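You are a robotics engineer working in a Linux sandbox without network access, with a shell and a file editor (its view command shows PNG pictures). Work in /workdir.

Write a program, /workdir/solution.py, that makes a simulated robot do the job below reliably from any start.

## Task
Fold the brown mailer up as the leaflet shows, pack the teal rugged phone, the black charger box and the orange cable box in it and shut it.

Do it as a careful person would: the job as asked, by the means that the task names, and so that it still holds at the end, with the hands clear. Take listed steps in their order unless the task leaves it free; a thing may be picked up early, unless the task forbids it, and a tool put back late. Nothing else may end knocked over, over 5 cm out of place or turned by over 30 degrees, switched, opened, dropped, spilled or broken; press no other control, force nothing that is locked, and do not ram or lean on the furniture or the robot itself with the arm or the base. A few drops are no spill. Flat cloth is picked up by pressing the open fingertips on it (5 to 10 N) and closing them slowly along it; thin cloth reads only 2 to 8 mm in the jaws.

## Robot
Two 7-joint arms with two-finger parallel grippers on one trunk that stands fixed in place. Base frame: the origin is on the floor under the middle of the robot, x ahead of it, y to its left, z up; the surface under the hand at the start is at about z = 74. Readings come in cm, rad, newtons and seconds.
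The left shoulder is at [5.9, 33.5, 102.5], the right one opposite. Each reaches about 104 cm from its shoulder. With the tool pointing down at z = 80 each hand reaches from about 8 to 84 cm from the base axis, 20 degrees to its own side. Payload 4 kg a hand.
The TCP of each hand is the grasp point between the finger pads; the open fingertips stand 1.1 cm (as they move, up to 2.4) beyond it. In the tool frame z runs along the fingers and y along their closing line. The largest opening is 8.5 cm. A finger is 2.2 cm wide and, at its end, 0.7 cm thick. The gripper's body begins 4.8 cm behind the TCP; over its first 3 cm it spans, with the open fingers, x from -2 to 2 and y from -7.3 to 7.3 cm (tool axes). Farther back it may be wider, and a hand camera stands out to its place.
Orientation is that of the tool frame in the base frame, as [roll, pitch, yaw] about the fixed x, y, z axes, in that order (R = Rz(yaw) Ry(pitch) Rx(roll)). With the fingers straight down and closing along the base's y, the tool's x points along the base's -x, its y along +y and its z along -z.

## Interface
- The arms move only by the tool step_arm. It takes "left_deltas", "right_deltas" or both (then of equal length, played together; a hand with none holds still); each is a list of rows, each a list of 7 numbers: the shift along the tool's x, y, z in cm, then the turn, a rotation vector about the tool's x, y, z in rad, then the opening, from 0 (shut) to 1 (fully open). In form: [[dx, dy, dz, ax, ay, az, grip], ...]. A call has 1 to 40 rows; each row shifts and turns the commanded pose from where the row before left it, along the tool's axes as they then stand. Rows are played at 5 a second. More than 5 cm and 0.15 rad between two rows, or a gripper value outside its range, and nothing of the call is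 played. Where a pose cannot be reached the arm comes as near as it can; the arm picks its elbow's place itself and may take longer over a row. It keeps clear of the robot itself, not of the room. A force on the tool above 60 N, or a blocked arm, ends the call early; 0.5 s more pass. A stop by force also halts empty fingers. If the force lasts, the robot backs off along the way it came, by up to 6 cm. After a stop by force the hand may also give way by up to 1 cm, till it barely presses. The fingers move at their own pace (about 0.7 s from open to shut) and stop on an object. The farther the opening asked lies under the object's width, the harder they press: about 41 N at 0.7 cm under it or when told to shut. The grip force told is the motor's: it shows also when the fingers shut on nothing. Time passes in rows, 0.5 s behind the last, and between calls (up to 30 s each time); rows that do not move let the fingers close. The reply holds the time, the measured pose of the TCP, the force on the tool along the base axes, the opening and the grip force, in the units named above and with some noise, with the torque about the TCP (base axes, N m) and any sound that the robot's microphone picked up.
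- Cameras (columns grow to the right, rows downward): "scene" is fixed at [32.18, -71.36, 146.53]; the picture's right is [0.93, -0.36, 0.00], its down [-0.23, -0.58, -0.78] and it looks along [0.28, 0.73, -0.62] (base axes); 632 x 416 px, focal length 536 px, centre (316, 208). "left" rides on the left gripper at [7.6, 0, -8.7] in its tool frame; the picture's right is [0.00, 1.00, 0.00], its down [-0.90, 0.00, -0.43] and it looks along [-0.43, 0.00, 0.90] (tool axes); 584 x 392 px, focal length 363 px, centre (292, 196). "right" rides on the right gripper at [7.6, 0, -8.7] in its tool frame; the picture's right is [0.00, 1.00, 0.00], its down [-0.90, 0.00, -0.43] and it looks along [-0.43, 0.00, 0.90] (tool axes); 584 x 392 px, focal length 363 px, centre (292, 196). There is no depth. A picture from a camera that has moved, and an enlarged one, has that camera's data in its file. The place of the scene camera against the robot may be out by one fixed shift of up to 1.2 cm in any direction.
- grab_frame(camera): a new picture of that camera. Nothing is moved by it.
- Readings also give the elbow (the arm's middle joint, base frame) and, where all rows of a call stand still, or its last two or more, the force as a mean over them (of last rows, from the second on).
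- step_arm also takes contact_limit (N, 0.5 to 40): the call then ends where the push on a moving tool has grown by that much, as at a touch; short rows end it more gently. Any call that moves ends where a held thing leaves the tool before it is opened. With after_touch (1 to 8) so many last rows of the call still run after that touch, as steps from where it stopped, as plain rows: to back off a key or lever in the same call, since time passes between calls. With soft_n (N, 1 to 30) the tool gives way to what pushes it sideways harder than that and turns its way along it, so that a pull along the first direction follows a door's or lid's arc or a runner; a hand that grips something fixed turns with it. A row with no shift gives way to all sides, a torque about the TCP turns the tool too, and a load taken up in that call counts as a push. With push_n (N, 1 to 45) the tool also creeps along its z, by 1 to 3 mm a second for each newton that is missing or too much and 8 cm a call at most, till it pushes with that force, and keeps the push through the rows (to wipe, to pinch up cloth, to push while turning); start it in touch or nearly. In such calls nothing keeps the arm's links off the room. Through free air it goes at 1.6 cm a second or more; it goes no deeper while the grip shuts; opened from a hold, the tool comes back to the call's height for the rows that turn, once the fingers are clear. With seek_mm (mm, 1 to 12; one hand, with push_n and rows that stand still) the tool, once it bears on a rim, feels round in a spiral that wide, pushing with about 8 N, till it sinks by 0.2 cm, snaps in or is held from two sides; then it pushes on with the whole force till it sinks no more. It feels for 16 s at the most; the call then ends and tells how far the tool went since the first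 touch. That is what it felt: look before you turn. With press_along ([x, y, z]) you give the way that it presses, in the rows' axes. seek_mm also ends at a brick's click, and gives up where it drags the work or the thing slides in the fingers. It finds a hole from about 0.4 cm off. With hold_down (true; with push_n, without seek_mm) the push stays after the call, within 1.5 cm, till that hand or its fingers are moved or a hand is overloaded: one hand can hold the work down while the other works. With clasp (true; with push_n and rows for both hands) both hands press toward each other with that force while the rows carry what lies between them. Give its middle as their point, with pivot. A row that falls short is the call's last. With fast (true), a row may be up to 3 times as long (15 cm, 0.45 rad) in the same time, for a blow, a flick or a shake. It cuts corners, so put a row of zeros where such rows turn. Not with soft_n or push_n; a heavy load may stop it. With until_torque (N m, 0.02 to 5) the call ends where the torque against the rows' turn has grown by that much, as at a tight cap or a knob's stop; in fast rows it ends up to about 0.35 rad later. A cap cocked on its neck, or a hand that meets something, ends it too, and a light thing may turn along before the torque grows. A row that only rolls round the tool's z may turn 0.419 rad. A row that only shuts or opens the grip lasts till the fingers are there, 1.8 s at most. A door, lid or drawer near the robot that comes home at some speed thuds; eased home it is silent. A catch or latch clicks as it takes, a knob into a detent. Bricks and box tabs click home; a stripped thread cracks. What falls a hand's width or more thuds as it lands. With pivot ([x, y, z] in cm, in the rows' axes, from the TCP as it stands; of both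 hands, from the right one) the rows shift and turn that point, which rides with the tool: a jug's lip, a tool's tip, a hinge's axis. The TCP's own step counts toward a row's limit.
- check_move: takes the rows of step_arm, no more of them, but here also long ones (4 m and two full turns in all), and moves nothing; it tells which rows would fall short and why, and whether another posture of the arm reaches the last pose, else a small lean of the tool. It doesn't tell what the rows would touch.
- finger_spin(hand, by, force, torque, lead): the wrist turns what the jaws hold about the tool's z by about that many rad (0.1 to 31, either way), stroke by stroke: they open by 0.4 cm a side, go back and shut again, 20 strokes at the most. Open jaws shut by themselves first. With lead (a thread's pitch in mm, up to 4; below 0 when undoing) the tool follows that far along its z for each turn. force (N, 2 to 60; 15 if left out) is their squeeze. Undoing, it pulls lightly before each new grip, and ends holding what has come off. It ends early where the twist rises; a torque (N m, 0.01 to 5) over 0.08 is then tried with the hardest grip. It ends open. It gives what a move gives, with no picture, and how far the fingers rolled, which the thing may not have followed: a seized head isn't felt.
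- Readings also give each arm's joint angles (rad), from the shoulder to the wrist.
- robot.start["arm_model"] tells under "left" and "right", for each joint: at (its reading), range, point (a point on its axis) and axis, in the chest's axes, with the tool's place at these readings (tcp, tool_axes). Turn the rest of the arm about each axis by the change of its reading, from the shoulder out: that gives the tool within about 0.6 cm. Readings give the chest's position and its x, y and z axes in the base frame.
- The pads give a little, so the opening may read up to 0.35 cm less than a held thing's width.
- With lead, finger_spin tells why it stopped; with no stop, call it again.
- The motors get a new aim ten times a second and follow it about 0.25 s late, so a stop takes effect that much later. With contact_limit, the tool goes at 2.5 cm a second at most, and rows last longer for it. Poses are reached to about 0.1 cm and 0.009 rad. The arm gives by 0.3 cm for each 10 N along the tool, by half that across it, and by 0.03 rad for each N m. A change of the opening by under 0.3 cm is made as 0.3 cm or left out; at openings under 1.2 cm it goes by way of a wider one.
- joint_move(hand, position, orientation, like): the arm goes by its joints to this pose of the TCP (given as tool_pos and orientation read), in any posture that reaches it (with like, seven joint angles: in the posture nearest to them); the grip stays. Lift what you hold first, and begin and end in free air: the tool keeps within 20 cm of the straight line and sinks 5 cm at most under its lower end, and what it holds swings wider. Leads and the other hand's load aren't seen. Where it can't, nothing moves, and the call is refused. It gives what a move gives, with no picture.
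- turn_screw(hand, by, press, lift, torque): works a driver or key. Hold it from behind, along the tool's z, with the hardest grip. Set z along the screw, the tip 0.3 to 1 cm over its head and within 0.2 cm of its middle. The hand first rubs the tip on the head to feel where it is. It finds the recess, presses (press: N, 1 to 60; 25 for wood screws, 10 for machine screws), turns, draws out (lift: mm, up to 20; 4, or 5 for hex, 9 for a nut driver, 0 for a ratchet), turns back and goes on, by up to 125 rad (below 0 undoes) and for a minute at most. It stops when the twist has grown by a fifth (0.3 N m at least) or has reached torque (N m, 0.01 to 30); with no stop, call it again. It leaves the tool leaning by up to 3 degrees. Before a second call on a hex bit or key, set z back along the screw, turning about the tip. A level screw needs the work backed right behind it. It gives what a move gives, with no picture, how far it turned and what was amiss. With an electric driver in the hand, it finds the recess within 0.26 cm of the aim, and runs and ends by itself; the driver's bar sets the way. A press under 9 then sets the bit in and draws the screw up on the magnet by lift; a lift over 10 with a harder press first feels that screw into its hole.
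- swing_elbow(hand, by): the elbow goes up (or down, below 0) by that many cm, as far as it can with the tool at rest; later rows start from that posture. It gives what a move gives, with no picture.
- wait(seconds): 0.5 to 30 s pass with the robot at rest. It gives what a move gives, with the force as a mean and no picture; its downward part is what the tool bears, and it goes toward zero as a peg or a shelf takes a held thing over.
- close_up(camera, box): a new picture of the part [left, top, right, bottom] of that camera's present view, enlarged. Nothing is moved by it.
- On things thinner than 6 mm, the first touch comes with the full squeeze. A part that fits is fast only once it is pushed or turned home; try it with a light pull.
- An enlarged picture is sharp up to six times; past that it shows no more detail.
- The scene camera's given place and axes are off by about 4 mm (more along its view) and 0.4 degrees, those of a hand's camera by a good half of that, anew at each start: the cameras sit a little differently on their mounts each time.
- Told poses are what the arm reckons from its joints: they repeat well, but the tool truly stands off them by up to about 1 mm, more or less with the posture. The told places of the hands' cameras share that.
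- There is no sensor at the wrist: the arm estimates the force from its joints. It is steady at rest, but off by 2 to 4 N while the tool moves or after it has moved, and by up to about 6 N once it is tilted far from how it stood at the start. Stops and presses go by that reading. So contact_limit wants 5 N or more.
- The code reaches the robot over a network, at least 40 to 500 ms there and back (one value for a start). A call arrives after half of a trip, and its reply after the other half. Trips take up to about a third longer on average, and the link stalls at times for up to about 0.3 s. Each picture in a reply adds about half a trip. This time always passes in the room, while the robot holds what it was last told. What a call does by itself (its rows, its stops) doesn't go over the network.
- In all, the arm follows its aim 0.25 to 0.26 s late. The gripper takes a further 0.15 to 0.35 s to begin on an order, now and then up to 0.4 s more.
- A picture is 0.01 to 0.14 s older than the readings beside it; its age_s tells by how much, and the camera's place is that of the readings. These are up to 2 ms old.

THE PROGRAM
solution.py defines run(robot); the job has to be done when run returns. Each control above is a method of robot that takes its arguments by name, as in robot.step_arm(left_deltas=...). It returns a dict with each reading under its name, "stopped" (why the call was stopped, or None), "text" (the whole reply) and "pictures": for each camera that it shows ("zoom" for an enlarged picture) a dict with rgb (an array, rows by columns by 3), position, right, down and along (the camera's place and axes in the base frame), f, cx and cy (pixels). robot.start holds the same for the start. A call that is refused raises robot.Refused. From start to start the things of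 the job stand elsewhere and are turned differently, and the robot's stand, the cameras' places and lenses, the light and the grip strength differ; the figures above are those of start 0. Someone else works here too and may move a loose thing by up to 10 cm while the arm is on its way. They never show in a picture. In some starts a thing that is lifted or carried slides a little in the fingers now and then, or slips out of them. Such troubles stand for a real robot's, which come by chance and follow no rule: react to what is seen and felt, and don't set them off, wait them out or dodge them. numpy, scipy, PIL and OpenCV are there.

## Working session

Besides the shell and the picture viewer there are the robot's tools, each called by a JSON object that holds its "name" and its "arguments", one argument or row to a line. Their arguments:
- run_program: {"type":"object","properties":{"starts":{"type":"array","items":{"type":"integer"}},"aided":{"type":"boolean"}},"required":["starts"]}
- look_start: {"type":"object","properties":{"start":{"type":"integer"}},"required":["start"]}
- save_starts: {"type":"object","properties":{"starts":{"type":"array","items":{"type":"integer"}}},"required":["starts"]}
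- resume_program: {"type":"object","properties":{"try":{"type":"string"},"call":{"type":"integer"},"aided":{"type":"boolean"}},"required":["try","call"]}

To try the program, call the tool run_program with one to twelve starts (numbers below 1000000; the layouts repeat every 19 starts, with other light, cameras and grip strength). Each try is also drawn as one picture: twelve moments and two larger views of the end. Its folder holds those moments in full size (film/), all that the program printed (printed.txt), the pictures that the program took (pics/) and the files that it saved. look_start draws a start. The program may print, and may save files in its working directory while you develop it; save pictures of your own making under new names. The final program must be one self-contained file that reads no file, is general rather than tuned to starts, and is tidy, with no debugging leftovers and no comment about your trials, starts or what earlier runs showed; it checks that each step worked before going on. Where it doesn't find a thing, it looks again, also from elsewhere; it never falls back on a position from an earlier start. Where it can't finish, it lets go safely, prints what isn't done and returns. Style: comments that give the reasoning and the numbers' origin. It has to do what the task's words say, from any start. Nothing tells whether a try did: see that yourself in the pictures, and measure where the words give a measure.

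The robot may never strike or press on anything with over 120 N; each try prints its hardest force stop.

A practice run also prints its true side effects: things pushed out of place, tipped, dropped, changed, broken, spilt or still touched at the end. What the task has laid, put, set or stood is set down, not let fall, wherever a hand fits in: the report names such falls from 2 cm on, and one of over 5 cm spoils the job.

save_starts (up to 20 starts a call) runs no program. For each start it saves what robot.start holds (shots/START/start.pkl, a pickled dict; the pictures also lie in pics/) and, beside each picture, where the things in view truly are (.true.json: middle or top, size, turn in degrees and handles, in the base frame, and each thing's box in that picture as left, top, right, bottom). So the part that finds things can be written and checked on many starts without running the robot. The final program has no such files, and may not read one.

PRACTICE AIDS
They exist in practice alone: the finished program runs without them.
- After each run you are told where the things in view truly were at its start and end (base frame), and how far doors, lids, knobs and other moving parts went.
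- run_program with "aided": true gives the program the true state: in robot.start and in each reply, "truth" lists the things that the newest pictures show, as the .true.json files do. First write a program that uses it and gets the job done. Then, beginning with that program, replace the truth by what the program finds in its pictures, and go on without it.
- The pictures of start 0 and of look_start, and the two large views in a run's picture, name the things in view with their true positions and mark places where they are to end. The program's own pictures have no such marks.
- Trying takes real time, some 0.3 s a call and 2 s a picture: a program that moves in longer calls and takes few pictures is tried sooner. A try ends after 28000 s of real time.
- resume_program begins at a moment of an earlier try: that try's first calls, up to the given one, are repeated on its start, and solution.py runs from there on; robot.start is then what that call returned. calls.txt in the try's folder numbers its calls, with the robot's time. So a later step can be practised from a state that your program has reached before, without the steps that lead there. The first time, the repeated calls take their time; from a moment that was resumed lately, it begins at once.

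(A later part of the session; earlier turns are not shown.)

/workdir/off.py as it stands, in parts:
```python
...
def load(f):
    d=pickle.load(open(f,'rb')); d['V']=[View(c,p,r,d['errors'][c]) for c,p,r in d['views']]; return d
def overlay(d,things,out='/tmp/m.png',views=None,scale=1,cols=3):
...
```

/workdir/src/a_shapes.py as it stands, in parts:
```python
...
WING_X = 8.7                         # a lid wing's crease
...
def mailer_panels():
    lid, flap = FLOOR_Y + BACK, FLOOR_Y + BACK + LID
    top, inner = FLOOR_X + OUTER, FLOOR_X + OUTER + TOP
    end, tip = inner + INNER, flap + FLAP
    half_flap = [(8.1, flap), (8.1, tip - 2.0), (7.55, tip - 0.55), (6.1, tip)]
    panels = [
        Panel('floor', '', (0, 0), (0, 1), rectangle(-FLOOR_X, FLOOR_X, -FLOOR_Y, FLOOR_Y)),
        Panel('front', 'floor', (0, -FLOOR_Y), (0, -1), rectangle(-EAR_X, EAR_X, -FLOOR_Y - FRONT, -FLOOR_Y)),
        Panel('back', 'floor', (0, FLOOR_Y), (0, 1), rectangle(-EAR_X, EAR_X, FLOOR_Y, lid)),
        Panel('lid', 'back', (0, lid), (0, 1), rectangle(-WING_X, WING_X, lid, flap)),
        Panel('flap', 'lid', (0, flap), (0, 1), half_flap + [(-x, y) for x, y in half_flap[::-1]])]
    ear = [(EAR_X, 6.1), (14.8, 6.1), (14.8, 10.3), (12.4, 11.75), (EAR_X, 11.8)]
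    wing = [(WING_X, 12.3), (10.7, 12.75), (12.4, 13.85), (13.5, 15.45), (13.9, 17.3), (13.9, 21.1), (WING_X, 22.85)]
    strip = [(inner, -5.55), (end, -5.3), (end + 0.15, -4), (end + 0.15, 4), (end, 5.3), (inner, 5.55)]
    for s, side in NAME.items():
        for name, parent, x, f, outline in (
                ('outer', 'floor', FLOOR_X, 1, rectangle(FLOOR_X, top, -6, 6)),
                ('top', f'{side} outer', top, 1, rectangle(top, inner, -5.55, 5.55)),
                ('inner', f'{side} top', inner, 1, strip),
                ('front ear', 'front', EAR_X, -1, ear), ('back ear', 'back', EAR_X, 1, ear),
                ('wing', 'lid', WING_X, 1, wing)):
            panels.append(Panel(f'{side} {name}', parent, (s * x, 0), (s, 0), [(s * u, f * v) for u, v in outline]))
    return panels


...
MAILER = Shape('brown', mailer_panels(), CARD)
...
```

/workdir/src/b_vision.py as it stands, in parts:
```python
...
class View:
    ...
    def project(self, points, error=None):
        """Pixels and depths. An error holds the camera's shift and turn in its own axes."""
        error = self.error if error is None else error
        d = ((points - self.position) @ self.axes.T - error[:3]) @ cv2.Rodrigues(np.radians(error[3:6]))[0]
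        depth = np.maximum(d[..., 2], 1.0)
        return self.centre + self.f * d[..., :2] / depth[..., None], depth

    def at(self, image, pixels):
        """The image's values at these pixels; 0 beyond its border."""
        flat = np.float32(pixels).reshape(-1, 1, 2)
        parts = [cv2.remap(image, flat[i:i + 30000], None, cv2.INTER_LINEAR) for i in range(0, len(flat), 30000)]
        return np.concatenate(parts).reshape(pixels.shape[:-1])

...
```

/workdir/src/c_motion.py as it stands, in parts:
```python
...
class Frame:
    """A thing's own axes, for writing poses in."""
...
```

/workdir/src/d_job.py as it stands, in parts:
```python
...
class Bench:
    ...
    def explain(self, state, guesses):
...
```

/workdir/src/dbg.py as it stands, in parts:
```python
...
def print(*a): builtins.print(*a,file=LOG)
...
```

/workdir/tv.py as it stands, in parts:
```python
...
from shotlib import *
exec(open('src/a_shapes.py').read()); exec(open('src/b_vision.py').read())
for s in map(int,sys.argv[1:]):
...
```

```bash
cd /workdir && head -60 runs/037_start12/log.txt | cut -c1-200; cat off.py; ls runs/037_start16 runs/037_start16/film
```

```text
   . 1 t12 jump<survey L[-29.5   3.   25.1] F[-0.  0.  0.] w8.51 
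   . 2 t24 jump<survey R[29.5  3.  25. ] F[-1.  0.  0.] w8.51 
   . 6 t30 mv<side_view L[ 30.3 -24.   29.5] F[ 1.  0. -0.] w0.00 
   . 8 t33 mv<side_view R[-25.3  28.7  29.7] F[ 0.  1. -2.] w0.00 
   teal r [ 57.7  33.9 131.2] [-0.2  0.1  0.2]
   black  [ 40.7 -30.1  83.6] [-0.  -0.1  0.6]
   orange [ 65.4 -30.8 155.2] [-0.2  0.2  0.2]
   . 10 t38 jump<park L[ 23.7 -16.9  23.8] F[1. 1. 1.] w0.00 
   . 11 t40 mv<grip L[ 24.1 -17.4  25. ] F[1. 0. 1.] w8.47 
   . 12 t43 jump<park R[-18.3  22.7  23.9] F[-0.  0.  0.] w0.00 
   . 13 t45 mv<grip R[-18.8  23.1  25. ] F[0. 0. 0.] w8.51 
#13 t45 survey (59.9 -0.2 133) err -0.2 0.0 0 [30.5  0. ]
   . 14 t49 mv<slide_to L[ 2.1 -7.8  9.1] F[0. 0. 0.] w0.00 
   . 15 t50 mv<slide_to L[ 2.2 -7.8  1.4] F[-0. -0.  1.] w0.00 
   . 16 t52 mv<lower L[ 2.2 -7.8  0.4] F[1. 1. 1.] w0.00 stopped in r
   . 17 t56 mv<slide_to R[-0.3  8.   9. ] F[ 0.  0. -1.] w0.00 
   . 18 t57 mv<slide_to R[-0.3  8.1  1.3] F[ 1. -1.  0.] w0.00 
   . 19 t59 mv<lower R[-0.3  8.1  0.5] F[0. 0. 1.] w0.00 stopped in r
   . 20 t67 slide_to<square_up L[18.7  4.6  0.4] F[-1. -3.  5.] w0.00 R[3.2 6.5 0.4] F[3. 6. 7.] w0.00 
   . 21 t70 mv<slide_to L[ -1.8 -19.2  16.1] F[0. 0. 0.] w0.00 
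   . 22 t72 mv<slide_to R[ 7.3 17.5 16.1] F[-0. -0. -2.] w0.00 
   . 23 t74 jump<park L[-13.8 -25.4  23.9] F[ 1. -0.  0.] w0.00 
   . 24 t76 mv<grip L[-14.1 -25.9  25. ] F[ 0. -0.  0.] w8.51 
   . 25 t79 jump<park R[13.7 25.4 23.9] F[-0. -2.  0.] w0.00 
   . 26 t81 mv<grip R[14.  25.9 25. ] F[-0. -2.  0.] w8.51 
#29 t81 look (56.5 3.8 147) err -0.2 0.0 1 q0.94
   . 30 t87 mv<slide_to L[ 0.3 -8.   8.9] F[-0. -1.  1.] w0.00 
   . 31 t88 mv<slide_to L[ 0.5 -8.   1.5] F[-1.  0.  1.] w0.00 
   . 32 t91 mv<lower L[ 0.4 -8.1  0.4] F[ 1. -1.  1.] w0.00 stopped in r
   . 33 t94 mv<slide_to R[1.6 8.  9. ] F[ 2. -0. -0.] w0.00 
   . 34 t96 mv<slide_to R[1.5 7.9 1.4] F[1. 0. 2.] w0.00 
   . 35 t98 mv<lower R[1.5 7.9 0.5] F[2. 0. 2.] w0.00 stopped in r
   . 36 t105 slide_to<square_up L[14.6  2.7  0.4] F[-0. -4.  7.] w0.00 R[-0.2  8.3  0.4] F[4. 2. 8.] w0.00 
   . 37 t107 mv<slide_to L[ -6.1 -18.3  16. ] F[ 1. -0.  0.] w0.00 
   . 38 t110 mv<slide_to R[10.9 15.6 16. ] F[ 0. -1. -0.] w0.00 
   . 39 t112 jump<park L[-19.2 -21.6  23.9] F[-0. -1.  1.] w0.00 
   . 40 t115 mv<grip L[-19.6 -22.   25. ] F[-0. -1.  1.] w8.51 
   . 41 t117 jump<park R[19.1 21.6 23.8] F[ 1.  1. -1.] w0.00 
   . 42 t120 mv<grip R[19.6 22.  25. ] F[ 1.  1. -1.] w8.51 
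#45 t120 look (54.8 4.1 157) err -0.2 0.0 0 q0.95
   . 46 t126 mv<slide_to L[-1.  -7.9  8.8] F[ 1. -1. -0.] w0.00 
   . 47 t128 mv<slide_to L[-1.2 -8.   1.5] F[-1. -0.  2.] w0.00 
   . 48 t130 mv<lower L[-1.  -8.   0.4] F[ 0. -1.  1.] w0.00 stopped in r
   . 49 t134 mv<slide_to R[3.1 7.5 9. ] F[ 1.  0. -1.] w0.00 
   . 50 t135 mv<slide_to R[3.  7.5 1.4] F[ 1. -1. -0.] w0.00 
   . 51 t137 mv<lower R[3.1 7.5 0.5] F[ 1. -1.  1.] w0.00 stopped in r
   . 52 t144 slide_to<square_up L[13.4  0.4  0.4] F[-0. -4.  8.] w0.00 R[0.1 8.6 0.4] F[4. 1. 8.] w0.00 
   . 53 t146 mv<slide_to L[ -9.5 -16.8  16. ] F[-1. -1.  0.] w0.00 
   . 54 t149 mv<slide_to R[13.8 13.2 16.1] F[-1. -2. -0.] w0.00 
   . 55 t151 jump<park L[-23.  -17.6  23.9] F[ 1. -0.  2.] w0.00 
   . 56 t153 mv<grip L[-23.4 -18.   25. ] F[-0. -1.  1.] w8.51 
   . 57 t155 jump<park R[22.9 17.6 23.8] F[-1. -1. -2.] w0.00 
   . 58 t158 mv<grip R[23.4 17.9 25. ] F[-1. -0. -2.] w8.51 
#61 t158 look (53.8 3.8 170) err -0.2 0.0 -0 q0.95
   . 62 t164 mv<slide_to L[-2.9 -7.4  9. ] F[ 1. -1.  1.] w0.00 
   . 63 t165 mv<slide_to L[-2.9 -7.6  1.5] F[ 0. -1.  1.] w0.00 
   . 64 t168 mv<lower L[-2.9 -7.6  0.4] F[ 0. -1.  1.] w0.00 stopped in r
   . 65 t171 mv<slide_to R[4.6 6.7 8.9] F[-1. -0. -0.] w0.00 
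   . 66 t173 mv<slide_to R[4.5 6.6 1.4] F[ 0. -1.  0.] w0.00 
   . 67 t175 mv<lower R[4.5 6.6 0.4] F[1. 1. 2.] w0.00 stopped in r
"""offline helpers for look pickles"""
import pickle,glob,sys,numpy as np,cv2
np.set_printoptions(precision=2,suppress=True,linewidth=220)
for f in('a_shapes','b_vision','c_motion','d_job'): exec(open(f'/workdir/src/{f}.py').read())
def load(f):
    d=pickle.load(open(f,'rb')); d['V']=[View(c,p,r,d['errors'][c]) for c,p,r in d['views']]; return d
def overlay(d,things,out='/tmp/m.png',views=None,scale=1,cols=3):
    ims=[]
    for v,(c,p,r) in zip(d['V'],d['views']):
        im=np.ascontiguousarray(p['rgb']).copy(); im=(im*(0.6+0.4*v.open[...,None])).astype(np.uint8); im=cv2.resize(im,None,fx=scale,fy=scale,interpolation=cv2.INTER_CUBIC)
        for (shape,st),col in zip(things,[(0,255,0),(255,0,255),(255,255,0),(0,255,255)]*5):
            for s in shape.solids(st):
                px=(v.project(s[len(s)//2:] if shape is MAILER else s)[0]+.5)*scale-.5
                cv2.polylines(im,[np.int32(np.clip(px,-3000,3000)*16) if shape is MAILER else cv2.convexHull(np.int32(np.clip(px,-3000,3000)*16))],True,col,1,cv2.LINE_AA,4)
        c=np.zeros((int(416*scale),int(632*scale),3),np.uint8); h,w=min(im.shape[0],c.shape[0]),min(im.shape[1],c.shape[1]); c[:h,:w]=im[:h,:w]; ims.append(c)
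    if views is not None: ims=[ims[i] for i in views]
    cols=min(cols,len(ims))
    while len(ims)%cols: ims.append(ims[0]*0)
    im=np.vstack([np.hstack(ims[i:i+cols]) for i in range(0,len(ims),cols)])
    if out: cv2.imwrite(out,im[...,::-1])
    return im
runs/037_start16:
calls.txt
film
film.png
log.txt
look01.pkl
look02.pkl
look03.pkl
look04.pkl
look05.pkl
look06.pkl
look07.pkl
look08.pkl
look09.pkl
look10.pkl
look11.pkl
look12.pkl
look13.pkl
look14.pkl
look15.pkl
look16.pkl
look17.pkl
look18.pkl
look19.pkl
look20.pkl
look21.pkl
look22.pkl
look23.pkl
look24.pkl
look25.pkl
look26.pkl
pics
printed.txt
solution.py

runs/037_start16/film:
00_0s.png
01_30s.png
02_70s.png
03_96s.png
04_143s.png
05_188s.png
06_264s.png
07_330s.png
08_455s.png
09_533s.png
10_678s.png
11_746s.png
```

```bash
cd /workdir && sed -n 186,200p runs/037_start16/calls.txt | cut -c1-260; cat runs/037_start16/printed.txt | tail -20 | cut -c1-300; grep -v '^   \. ' runs/037_start6/log.txt | cut -c1-170
```

```text
186 469.5 s grab_frame
187 470.1 s grab_frame
188 475.8 s step_arm
189 476.2 s grab_frame
190 477.9 s step_arm
191 480.7 s step_arm
192 483.2 s step_arm
193 484.5 s step_arm
194 488.0 s step_arm
195 490.1 s step_arm
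196 492.0 s step_arm
197 494.3 s step_arm
198 496.5 s joint_move
199 498.2 s step_arm
200 498.7 s grab_frame
   teal r [54.5 18.3 12.9] [-0.2 -0.1  0.9]
   black  [ 46.7 -47.7 167.6] [-0.1  0.   0.6]
   orange [ 58.8 -34.9 147.1] [-0.2  0.1  0.1]
#13 t36 survey (33.1 -10.2 -89) err -0.0 -0.0 0 [20.5  0.5]
#29 t64 look (35.6 -7.9 -91) err -0.1 -0.0 0 q0.94
#35 t72 look (35.6 -8.0 -91) err -0.1 -0.1 0 q0.93
   HOLD front=148 lfe=-30 rfe=-30
#48 t111 look (36.0 -7.9 -92) err -0.0 -0.0 0 front=86/87 lfe=0/-30 rfe=0/-14 q0.82
   HOLD front=86 back=148 lo=3 lfe=-13 lbe=-30 rbe=-29
#70 t167 look (35.6 -7.7 -93) err -0.1 0.1 -0 back=83/83 lfe=0/-13 lbe=5/5 rbe=0/-13 q0.75
#86 t200 look (44.8 -5.0 -92) err -0.1 0.0 -0 front=85/85 back=76/76 q0.75
#92 t209 look (44.8 -5.0 -92) err -0.1 0.0 -0 q0.74
   HOLD front=85 back=71 lfe=-13 lbe=4 rfe=-13 rbe=153
   HOLD front=69 back=71 lfe=-13 lbe=4 rfe=168 rbe=85
#105 t237 look (45.2 -4.9 -91) err -0.0 0.0 0 front=70/70 back=71/71 rfe=90/94 rbe=90/85 q0.87
#114 t253 look (45.0 -4.9 -90) err -0.2 -0.0 1 q0.82
   HOLD front=70 back=70 lfe=-13 lbe=157 rfe=94 rbe=85
   HOLD front=67 back=70 lfe=162 lbe=88 rfe=94 rbe=85
#128 t285 look (45.4 -5.1 -90) err -0.1 -0.0 0 front=88/88 back=89/88 lfe=90/91 lbe=90/88 q0.95
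   NOTE 140 ['stopped in row 3 (left hand): the held thing left the tool; the commanded pose is now the measured one']
   heard 146 click, click
#151 t342 look (45.5 -4.9 -89) err -0.1 0.0 1 lo=90/90 lt=90/81 li=90/98 q0.94
#160 t357 look (45.4 -4.8 -90) err -0.1 0.1 0 q0.93
   NOTE 171 ['stopped in row 3 (right hand): the held thing left the tool; the commanded pose is now the measured one']
   heard 178 click, click
#183 t418 look (45.7 -5.2 -90) err -0.1 0.0 -0 ro=90/90 rt=90/81 ri=90/98 rfe=90/90 rbe=90/90 q0.88
   teal r None None
   teal r None None
   teal r [54.5 18.3 12.8] [-0.2 -0.1  0.8]
#216 t480 look (46.8 -5.2 -90) err -0.1 0.0 -0 front=89/90 q0.90
   black  [ 46.7 -47.7 168.3] [-0.1 -0.   1.3]
#237 t529 look (46.8 -5.2 -90) err -0.1 -0.0 -0 q0.91
   orange [ 58.8 -34.9 147.3] [-0.2  0.1  0.3]
#257 t576 look (46.8 -5.2 -90) err -0.1 0.0 -0 q0.90
   HOLD back=90 flap=-2 lt=81 ro=90 rt=81 ri=98 rfe=90 rbe=90 rw=153
#273 t609 look (47.5 -5.3 -90) err -0.1 -0.0 0 back=89/91 lid=4/0 rw=89/88 q0.84
   HOLD front=90 back=91 lid=3 lo=90 lt=81 li=98 lfe=90 lbe=90 lw=151 rw=88
#289 t642 look (48.2 -5.1 -89) err -0.1 -0.0 -0 lw=77/87 rw=86/88 q0.84
   HOLD front=90 back=91 lid=4 lo=90 lt=81 li=98 lfe=90 lbe=90 lw=151 rw=88
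#305 t674 look (48.9 -4.9 -89) err -0.1 -0.0 -0 lw=77/90 q0.85
Traceback (most recent call last):
  File "solution.py", line 1358, in run
    try: _run(robot)
         ~~~~^^^^^^^
  File "solution.py", line 1278, in run
    stage()
    ~~~~~^^
  File "solution.py", line 1269, in <lambda>
    yield 'wing', lambda: self.step('folding a wing', lambda: self.fold_wing(s), lambda: self.wing_is_in(s), 2)
                          ~~~~~~~~~^^^^^^^^^^^^^^^^^^^^^^^^^^^^^^^^^^^^^^^^^^^^^^^^^^^^^^^^^^^^^^^^^^^^^^^^^^^^
  File "solution.py", line 797, in step
    raise GiveUp(f'{name} did not work')
<run_path>.GiveUp: folding a wing did not work
```

View /workdir/runs/037_start16/film/09_533s.png

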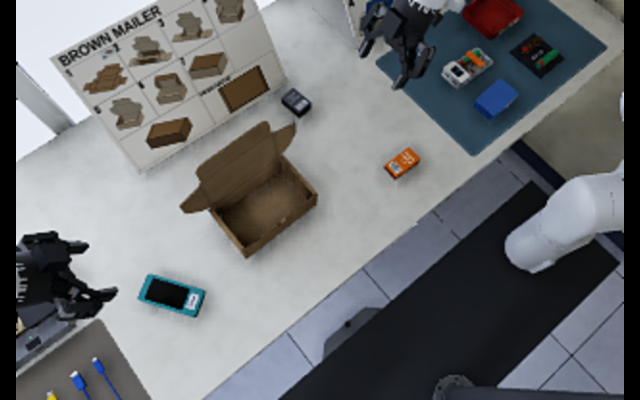

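```bash
cd /workdir && cat > /tmp/w.py <<'E'
exec(open('/workdir/off.py').read())
fs=sorted(glob.glob('runs/037_start6/look*.pkl'))
d=load(fs[-2]); print(d['tag'],d['n'],{k:round(v,1) for k,v in d['state'].items()})
T=d['truth']; print({k[13:]:round(v['now'],1) for k,v in T.items() if 'now' in v and k.startswith('brown mailer')})
st=dict(d['state']); st.update({'left wing':87,'right wing':88,'lid':3,'back':91})
overlay(d,[(MAILER,st)],scale=1.5,cols=2)
E
python3 /tmp/w.py
```

```text
look 289 {'x': np.float64(48.2), 'y': np.float64(-5.1), 'yaw': np.float64(-89.5), 'front': 89, 'back': 89, 'left back ear': 90, 'right back ear': 90, 'right front ear': 90, 'left front ear': 90, 'left outer': 90, 'left top': 90, 'left inner': 90, 'right outer': 90, 'right top': 90, 'right inner': 90, 'lid': np.float64(4.8), 'right wing': np.float64(85.8), 'left wing': np.float64(76.5)}
{'right lid wing': 88.2, 'right back ear': 89.5, 'right inner wall': 98.4, 'right wall top': 80.8, 'right outer wall': 89.6, 'lid': 1.1, 'back wall': 91.2, 'left inner wall': 98.4, 'left wall top': 80.9, 'left back ear': 89.5, 'left outer wall': 89.6, 'left lid wing': 87.4, 'left front ear': 89.5, 'front wall': 89.9, 'right front ear': 89.5, 'tuck flap': -0.6}
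```

View /tmp/m.png

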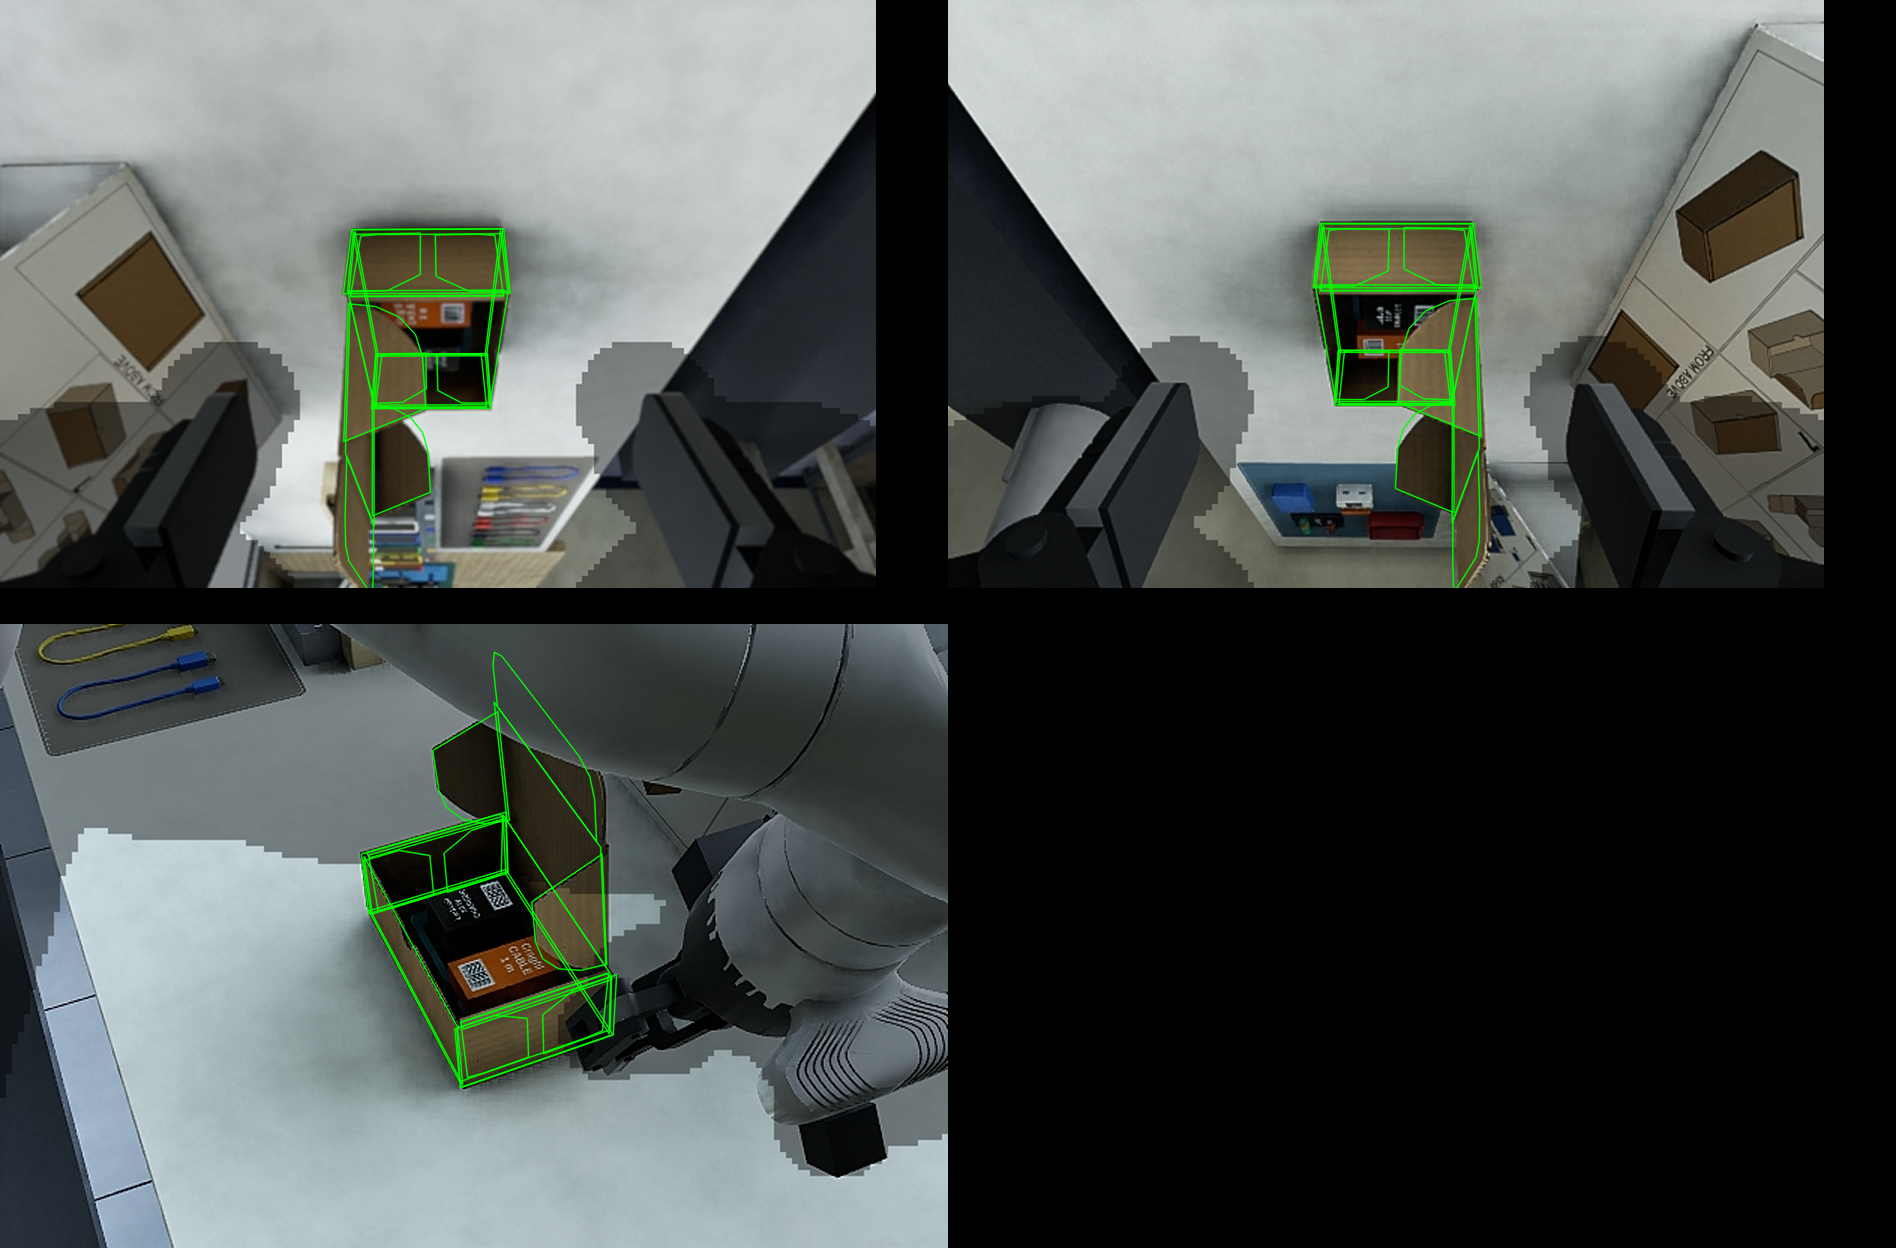

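```bash
cd /workdir && cat > /tmp/w.py <<'E'
exec(open('/workdir/off.py').read())
acc=[]
for r in('037_start6','037_start12','037_start16'):
    for f in sorted(glob.glob(f'runs/{r}/look*.pkl'))[3:6]:
        d=load(f)
        if d['state'].get('front') or d['tag']=='item': continue
        F=Frame(d['state'])
        for v in d['V']:
            for s in(1,-1):
                xs=np.arange(7,16,.05); ys=np.arange(5,31,.05)
                P=np.dstack([*np.meshgrid(xs*s,ys),np.full((len(ys),len(xs)),.15)])@F.R.T+F.origin
                px=v.project(P)[0]; acc.append((v.at(v.colours['brown'],px)*v.at(v.open,px),v.at(v.open,px)))
m=sum(a for a,b in acc)/sum(b for a,b in acc)
for x in (8.9,9.3,10,10.7,11.5,12.4,13,13.5,13.8):
    c=m[:,int((x-7)/.05)]>.5; e=ys[1:][c[1:]!=c[:-1]]; print(x,e)
for y in (14,15,16,17,18,19,20,21,21.5,22,22.5,23,24,26):
    c=m[int((y-5)/.05)]>.5; print('y',y,xs[1:][c[1:]!=c[:-1]])
E
python3 /tmp/w.py
```

```text
8.9 [22.9]
9.3 [12.25 12.55 22.75]
10 [11.9  12.85 22.5 ]
10.7 [11.9  13.2  22.25]
11.5 [11.8  13.85 21.95]
12.4 [11.7  14.85 21.65]
13 [11.45 15.65 21.4 ]
13.5 [11.15 16.45 21.25]
13.8 [11.   16.95 21.1 ]
y 14 [11.7]
y 15 [12.55]
y 16 [13.3]
y 17 [13.85]
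y 18 [14.05]
y 19 [14.05]
y 20 [14.05]
y 21 [13.9]
y 21.5 [12.7]
y 22 [11.35]
y 22.5 [9.9]
y 23 [8.8]
y 24 [8.2]
y 26 [8.25]
```

```bash
cd /workdir && python3 - <<'E'
p='src/a_shapes.py'; s=open(p).read()
s=s.replace("wing = [(WING_X, 12.3), (10.7, 12.75), (12.4, 13.85), (13.5, 15.45), (13.9, 17.3), (13.9, 21.1), (WING_X, 22.85)]","wing = [(WING_X, 12.45), (10.6, 13.25), (12.2, 14.8), (13.4, 16.5), (13.9, 17.7), (13.9, 21.05), (WING_X, 22.85)]")
open(p,'w').write(s)
E
cat > /tmp/w.py <<'E'
exec(open('/workdir/off.py').read())
class B(Bench):
    def __init__(s): pass
for r in('037_start6','037_start16'):
    for f in sorted(glob.glob(f'runs/{r}/look*.pkl')):
        d=load(f)
        if d['tag']!='look' or not d['state'].get('right wing'): continue
        b=B(); b.views=d['V']; st,q=b.explain(d['before'],d['guesses'])
        T={k[13:]:v['now'] for k,v in d['truth'].items() if 'now' in v and k.startswith('brown mailer')}
        print(r,d['n'],'q%.2f'%q,*['%s %.0f/%.0f'%(a,st.get(a,0),T[t]) for a,t in(('lid','lid'),('back','back wall'),('left wing','left lid wing'),('right wing','right lid wing'),('flap','tuck flap'))])
E
python3 /tmp/w.py
```

```text
037_start6 273 q0.85 lid 4/0 back 89/91 left wing 0/1 right wing 93/88 flap 0/-1
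037_start6 289 q0.85 lid 5/1 back 89/91 left wing 90/87 right wing 92/88 flap 0/-1
037_start6 305 q0.88 lid 5/1 back 89/91 left wing 90/90 right wing 90/88 flap 0/-0
037_start16 256 q0.87 lid 4/2 back 89/91 left wing 0/1 right wing 90/89 flap 0/-1
037_start16 272 q0.88 lid 4/1 back 89/91 left wing 91/89 right wing 89/89 flap 0/-1
037_start16 287 q0.87 lid 4/1 back 89/90 left wing 89/89 right wing 90/89 flap 33/35
037_start16 307 q0.84 lid 90/92 back 89/91 left wing 84/89 right wing 89/89 flap 90/88
```

```bash
cd /workdir && awk '/ (19[7-9]|20[0-9]|21[0-3]|22[5-9]|23[0-2]) t/' runs/037_start6/log.txt | cut -c1-150; python3 - <<'E'
import pickle,glob
d=pickle.load(open(sorted(glob.glob('runs/037_start6/look*.pkl'))[-1],'rb'))
for k in('brown mailer','teal rugged phone','black charger box','orange cable box'): print(k,d['truth'][k])
E
nproc; free -g | head -2
```

```text
   . 197 t445 mv<side_view L[-35.6  12.8  29.6] F[-0. -2. -2.] w0.00 
   . 200 t452 mv<pick L[-23.4   8.7  14.6] F[ 1. -2. -1.] w8.37 
   . 202 t454 mv<pick L[-23.7   9.    5.6] F[ 1. -1.  2.] w8.37 
   . 203 t456 mv<pick L[-23.6   8.9   1.5] F[-0. -3.  0.] w8.37 
   . 204 t459 mv<grip L[-23.6   8.9   0.8] F[-0. -2.  0.] w5.81 
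   . 205 t460 mv<pick L[-23.6   9.    9.3] F[ 1.  0. -2.] w5.81 
   . 206 t468 mv<pack L[ 0.1 -4.1  9.3] F[-0. -2. -3.] w5.81 
   . 207 t469 mv<pack L[-0.1  0.2  1.9] F[ 0. -1. -1.] w5.81 
   . 208 t470 mv<lower L[-0.1  0.2  1.8] F[-1. -2. -2.] w5.81 stopped in r
   . 209 t472 mv<pack L[-0.1  0.2  2. ] F[-1. -1. -1.] w6.45 
   . 210 t474 mv<pack L[-0.1  0.2  7.1] F[ 1. -1.  0.] w6.45 
   . 211 t476 mv<pack L[-22.1  -5.4  15.1] F[ 1. -1.  1.] w6.45 
   . 212 t479 jump<park L[-29.2  -0.1  24.4] F[ 0. -0. -0.] w6.45 
   . 213 t480 mv<grip L[-29.4  -0.1  25. ] F[ 1. -1. -0.] w8.53 
   . 225 t496 mv<pick R[42.7 -0.1 10. ] F[-2. -1. -2.] w4.21 
   . 226 t505 mv<pack R[24.  -4.6 10. ] F[-2.  1. -1.] w4.21 
   . 227 t508 mv<pack R[-3.1 -3.7 10. ] F[-0. -1. -2.] w4.21 
   . 228 t510 mv<pack R[-3.2  0.1  4.2] F[-1.  1.  0.] w4.21 
   . 229 t512 mv<lower R[-3.2  0.2  3.4] F[-3.  0.  1.] w4.21 stopped in r
   . 230 t514 mv<pack R[-3.2  0.2  3.6] F[-2. -0. -1.] w4.81 
   . 231 t515 mv<pack R[-3.2  0.2  8.6] F[-1. -1. -0.] w4.81 
   . 232 t517 mv<pack R[18.9 -5.3 16.5] F[-2. -1.  0.] w4.81 
brown mailer {'name': 'brown mailer', 'centre': [49.0, -4.9, 74.1], 'size': [19.6, 11.8, 0.3], 'yaw': -89.0, 'tilt': 0, 'foot_top_z': [74.0, 74.3], 'n': 305}
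teal rugged phone {'name': 'teal rugged phone', 'centre': [48.2, -4.8, 75.1], 'size': [5.8, 12.8, 1.6], 'yaw': 0.0, 'tilt': 0, 'foot_top_z': [74.3, 75.9], 'n': 305}
black charger box {'name': 'black charger box', 'centre': [49.6, -1.6, 77.2], 'size': [4.2, 6.2, 2.6], 'yaw': 91.0, 'tilt': 0, 'foot_top_z': [75.9, 78.5], 'n': 305}
orange cable box {'name': 'orange cable box', 'centre': [49.4, -8.0, 76.8], 'size': [4.0, 7.5, 1.8], 'yaw': -88.0, 'tilt': 0, 'foot_top_z': [75.9, 77.7], 'n': 305}
2
               total        used        free      shared  buff/cache   available
Mem:               3           0           3           0           0           3
```

```bash
cd /workdir && cat > /tmp/w.py <<'E'
exec(open('/workdir/off.py').read())
rows=[]
for f in sorted(glob.glob('runs/037_start6/look*.pkl')):
    d=load(f)
    if d['tag']=='look' and d['n'] in(216,237,257):
        F=Frame(d['state']); row=[]
        for v,(c,p,r) in zip(d['V'],d['views']):
            (u,w),dep=v.project(F.origin+3*Z); h=int(13*v.f/dep); u=int(u);w=int(w)
            cut=lambda a:cv2.resize(np.ascontiguousarray(a[max(0,w-h):w+h,max(0,u-h):u+h]),(230,230),interpolation=cv2.INTER_CUBIC)
            m=np.uint8(255*np.dstack([v.colours['orange'],v.colours['teal'],v.colours['black']]))
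            row+=[cut(p['rgb']),cut(m)]
        rows.append(np.hstack(row))
cv2.imwrite('/tmp/m.png',np.vstack(rows)[...,::-1])
E
python3 /tmp/w.py
```

```text
(no output)
```

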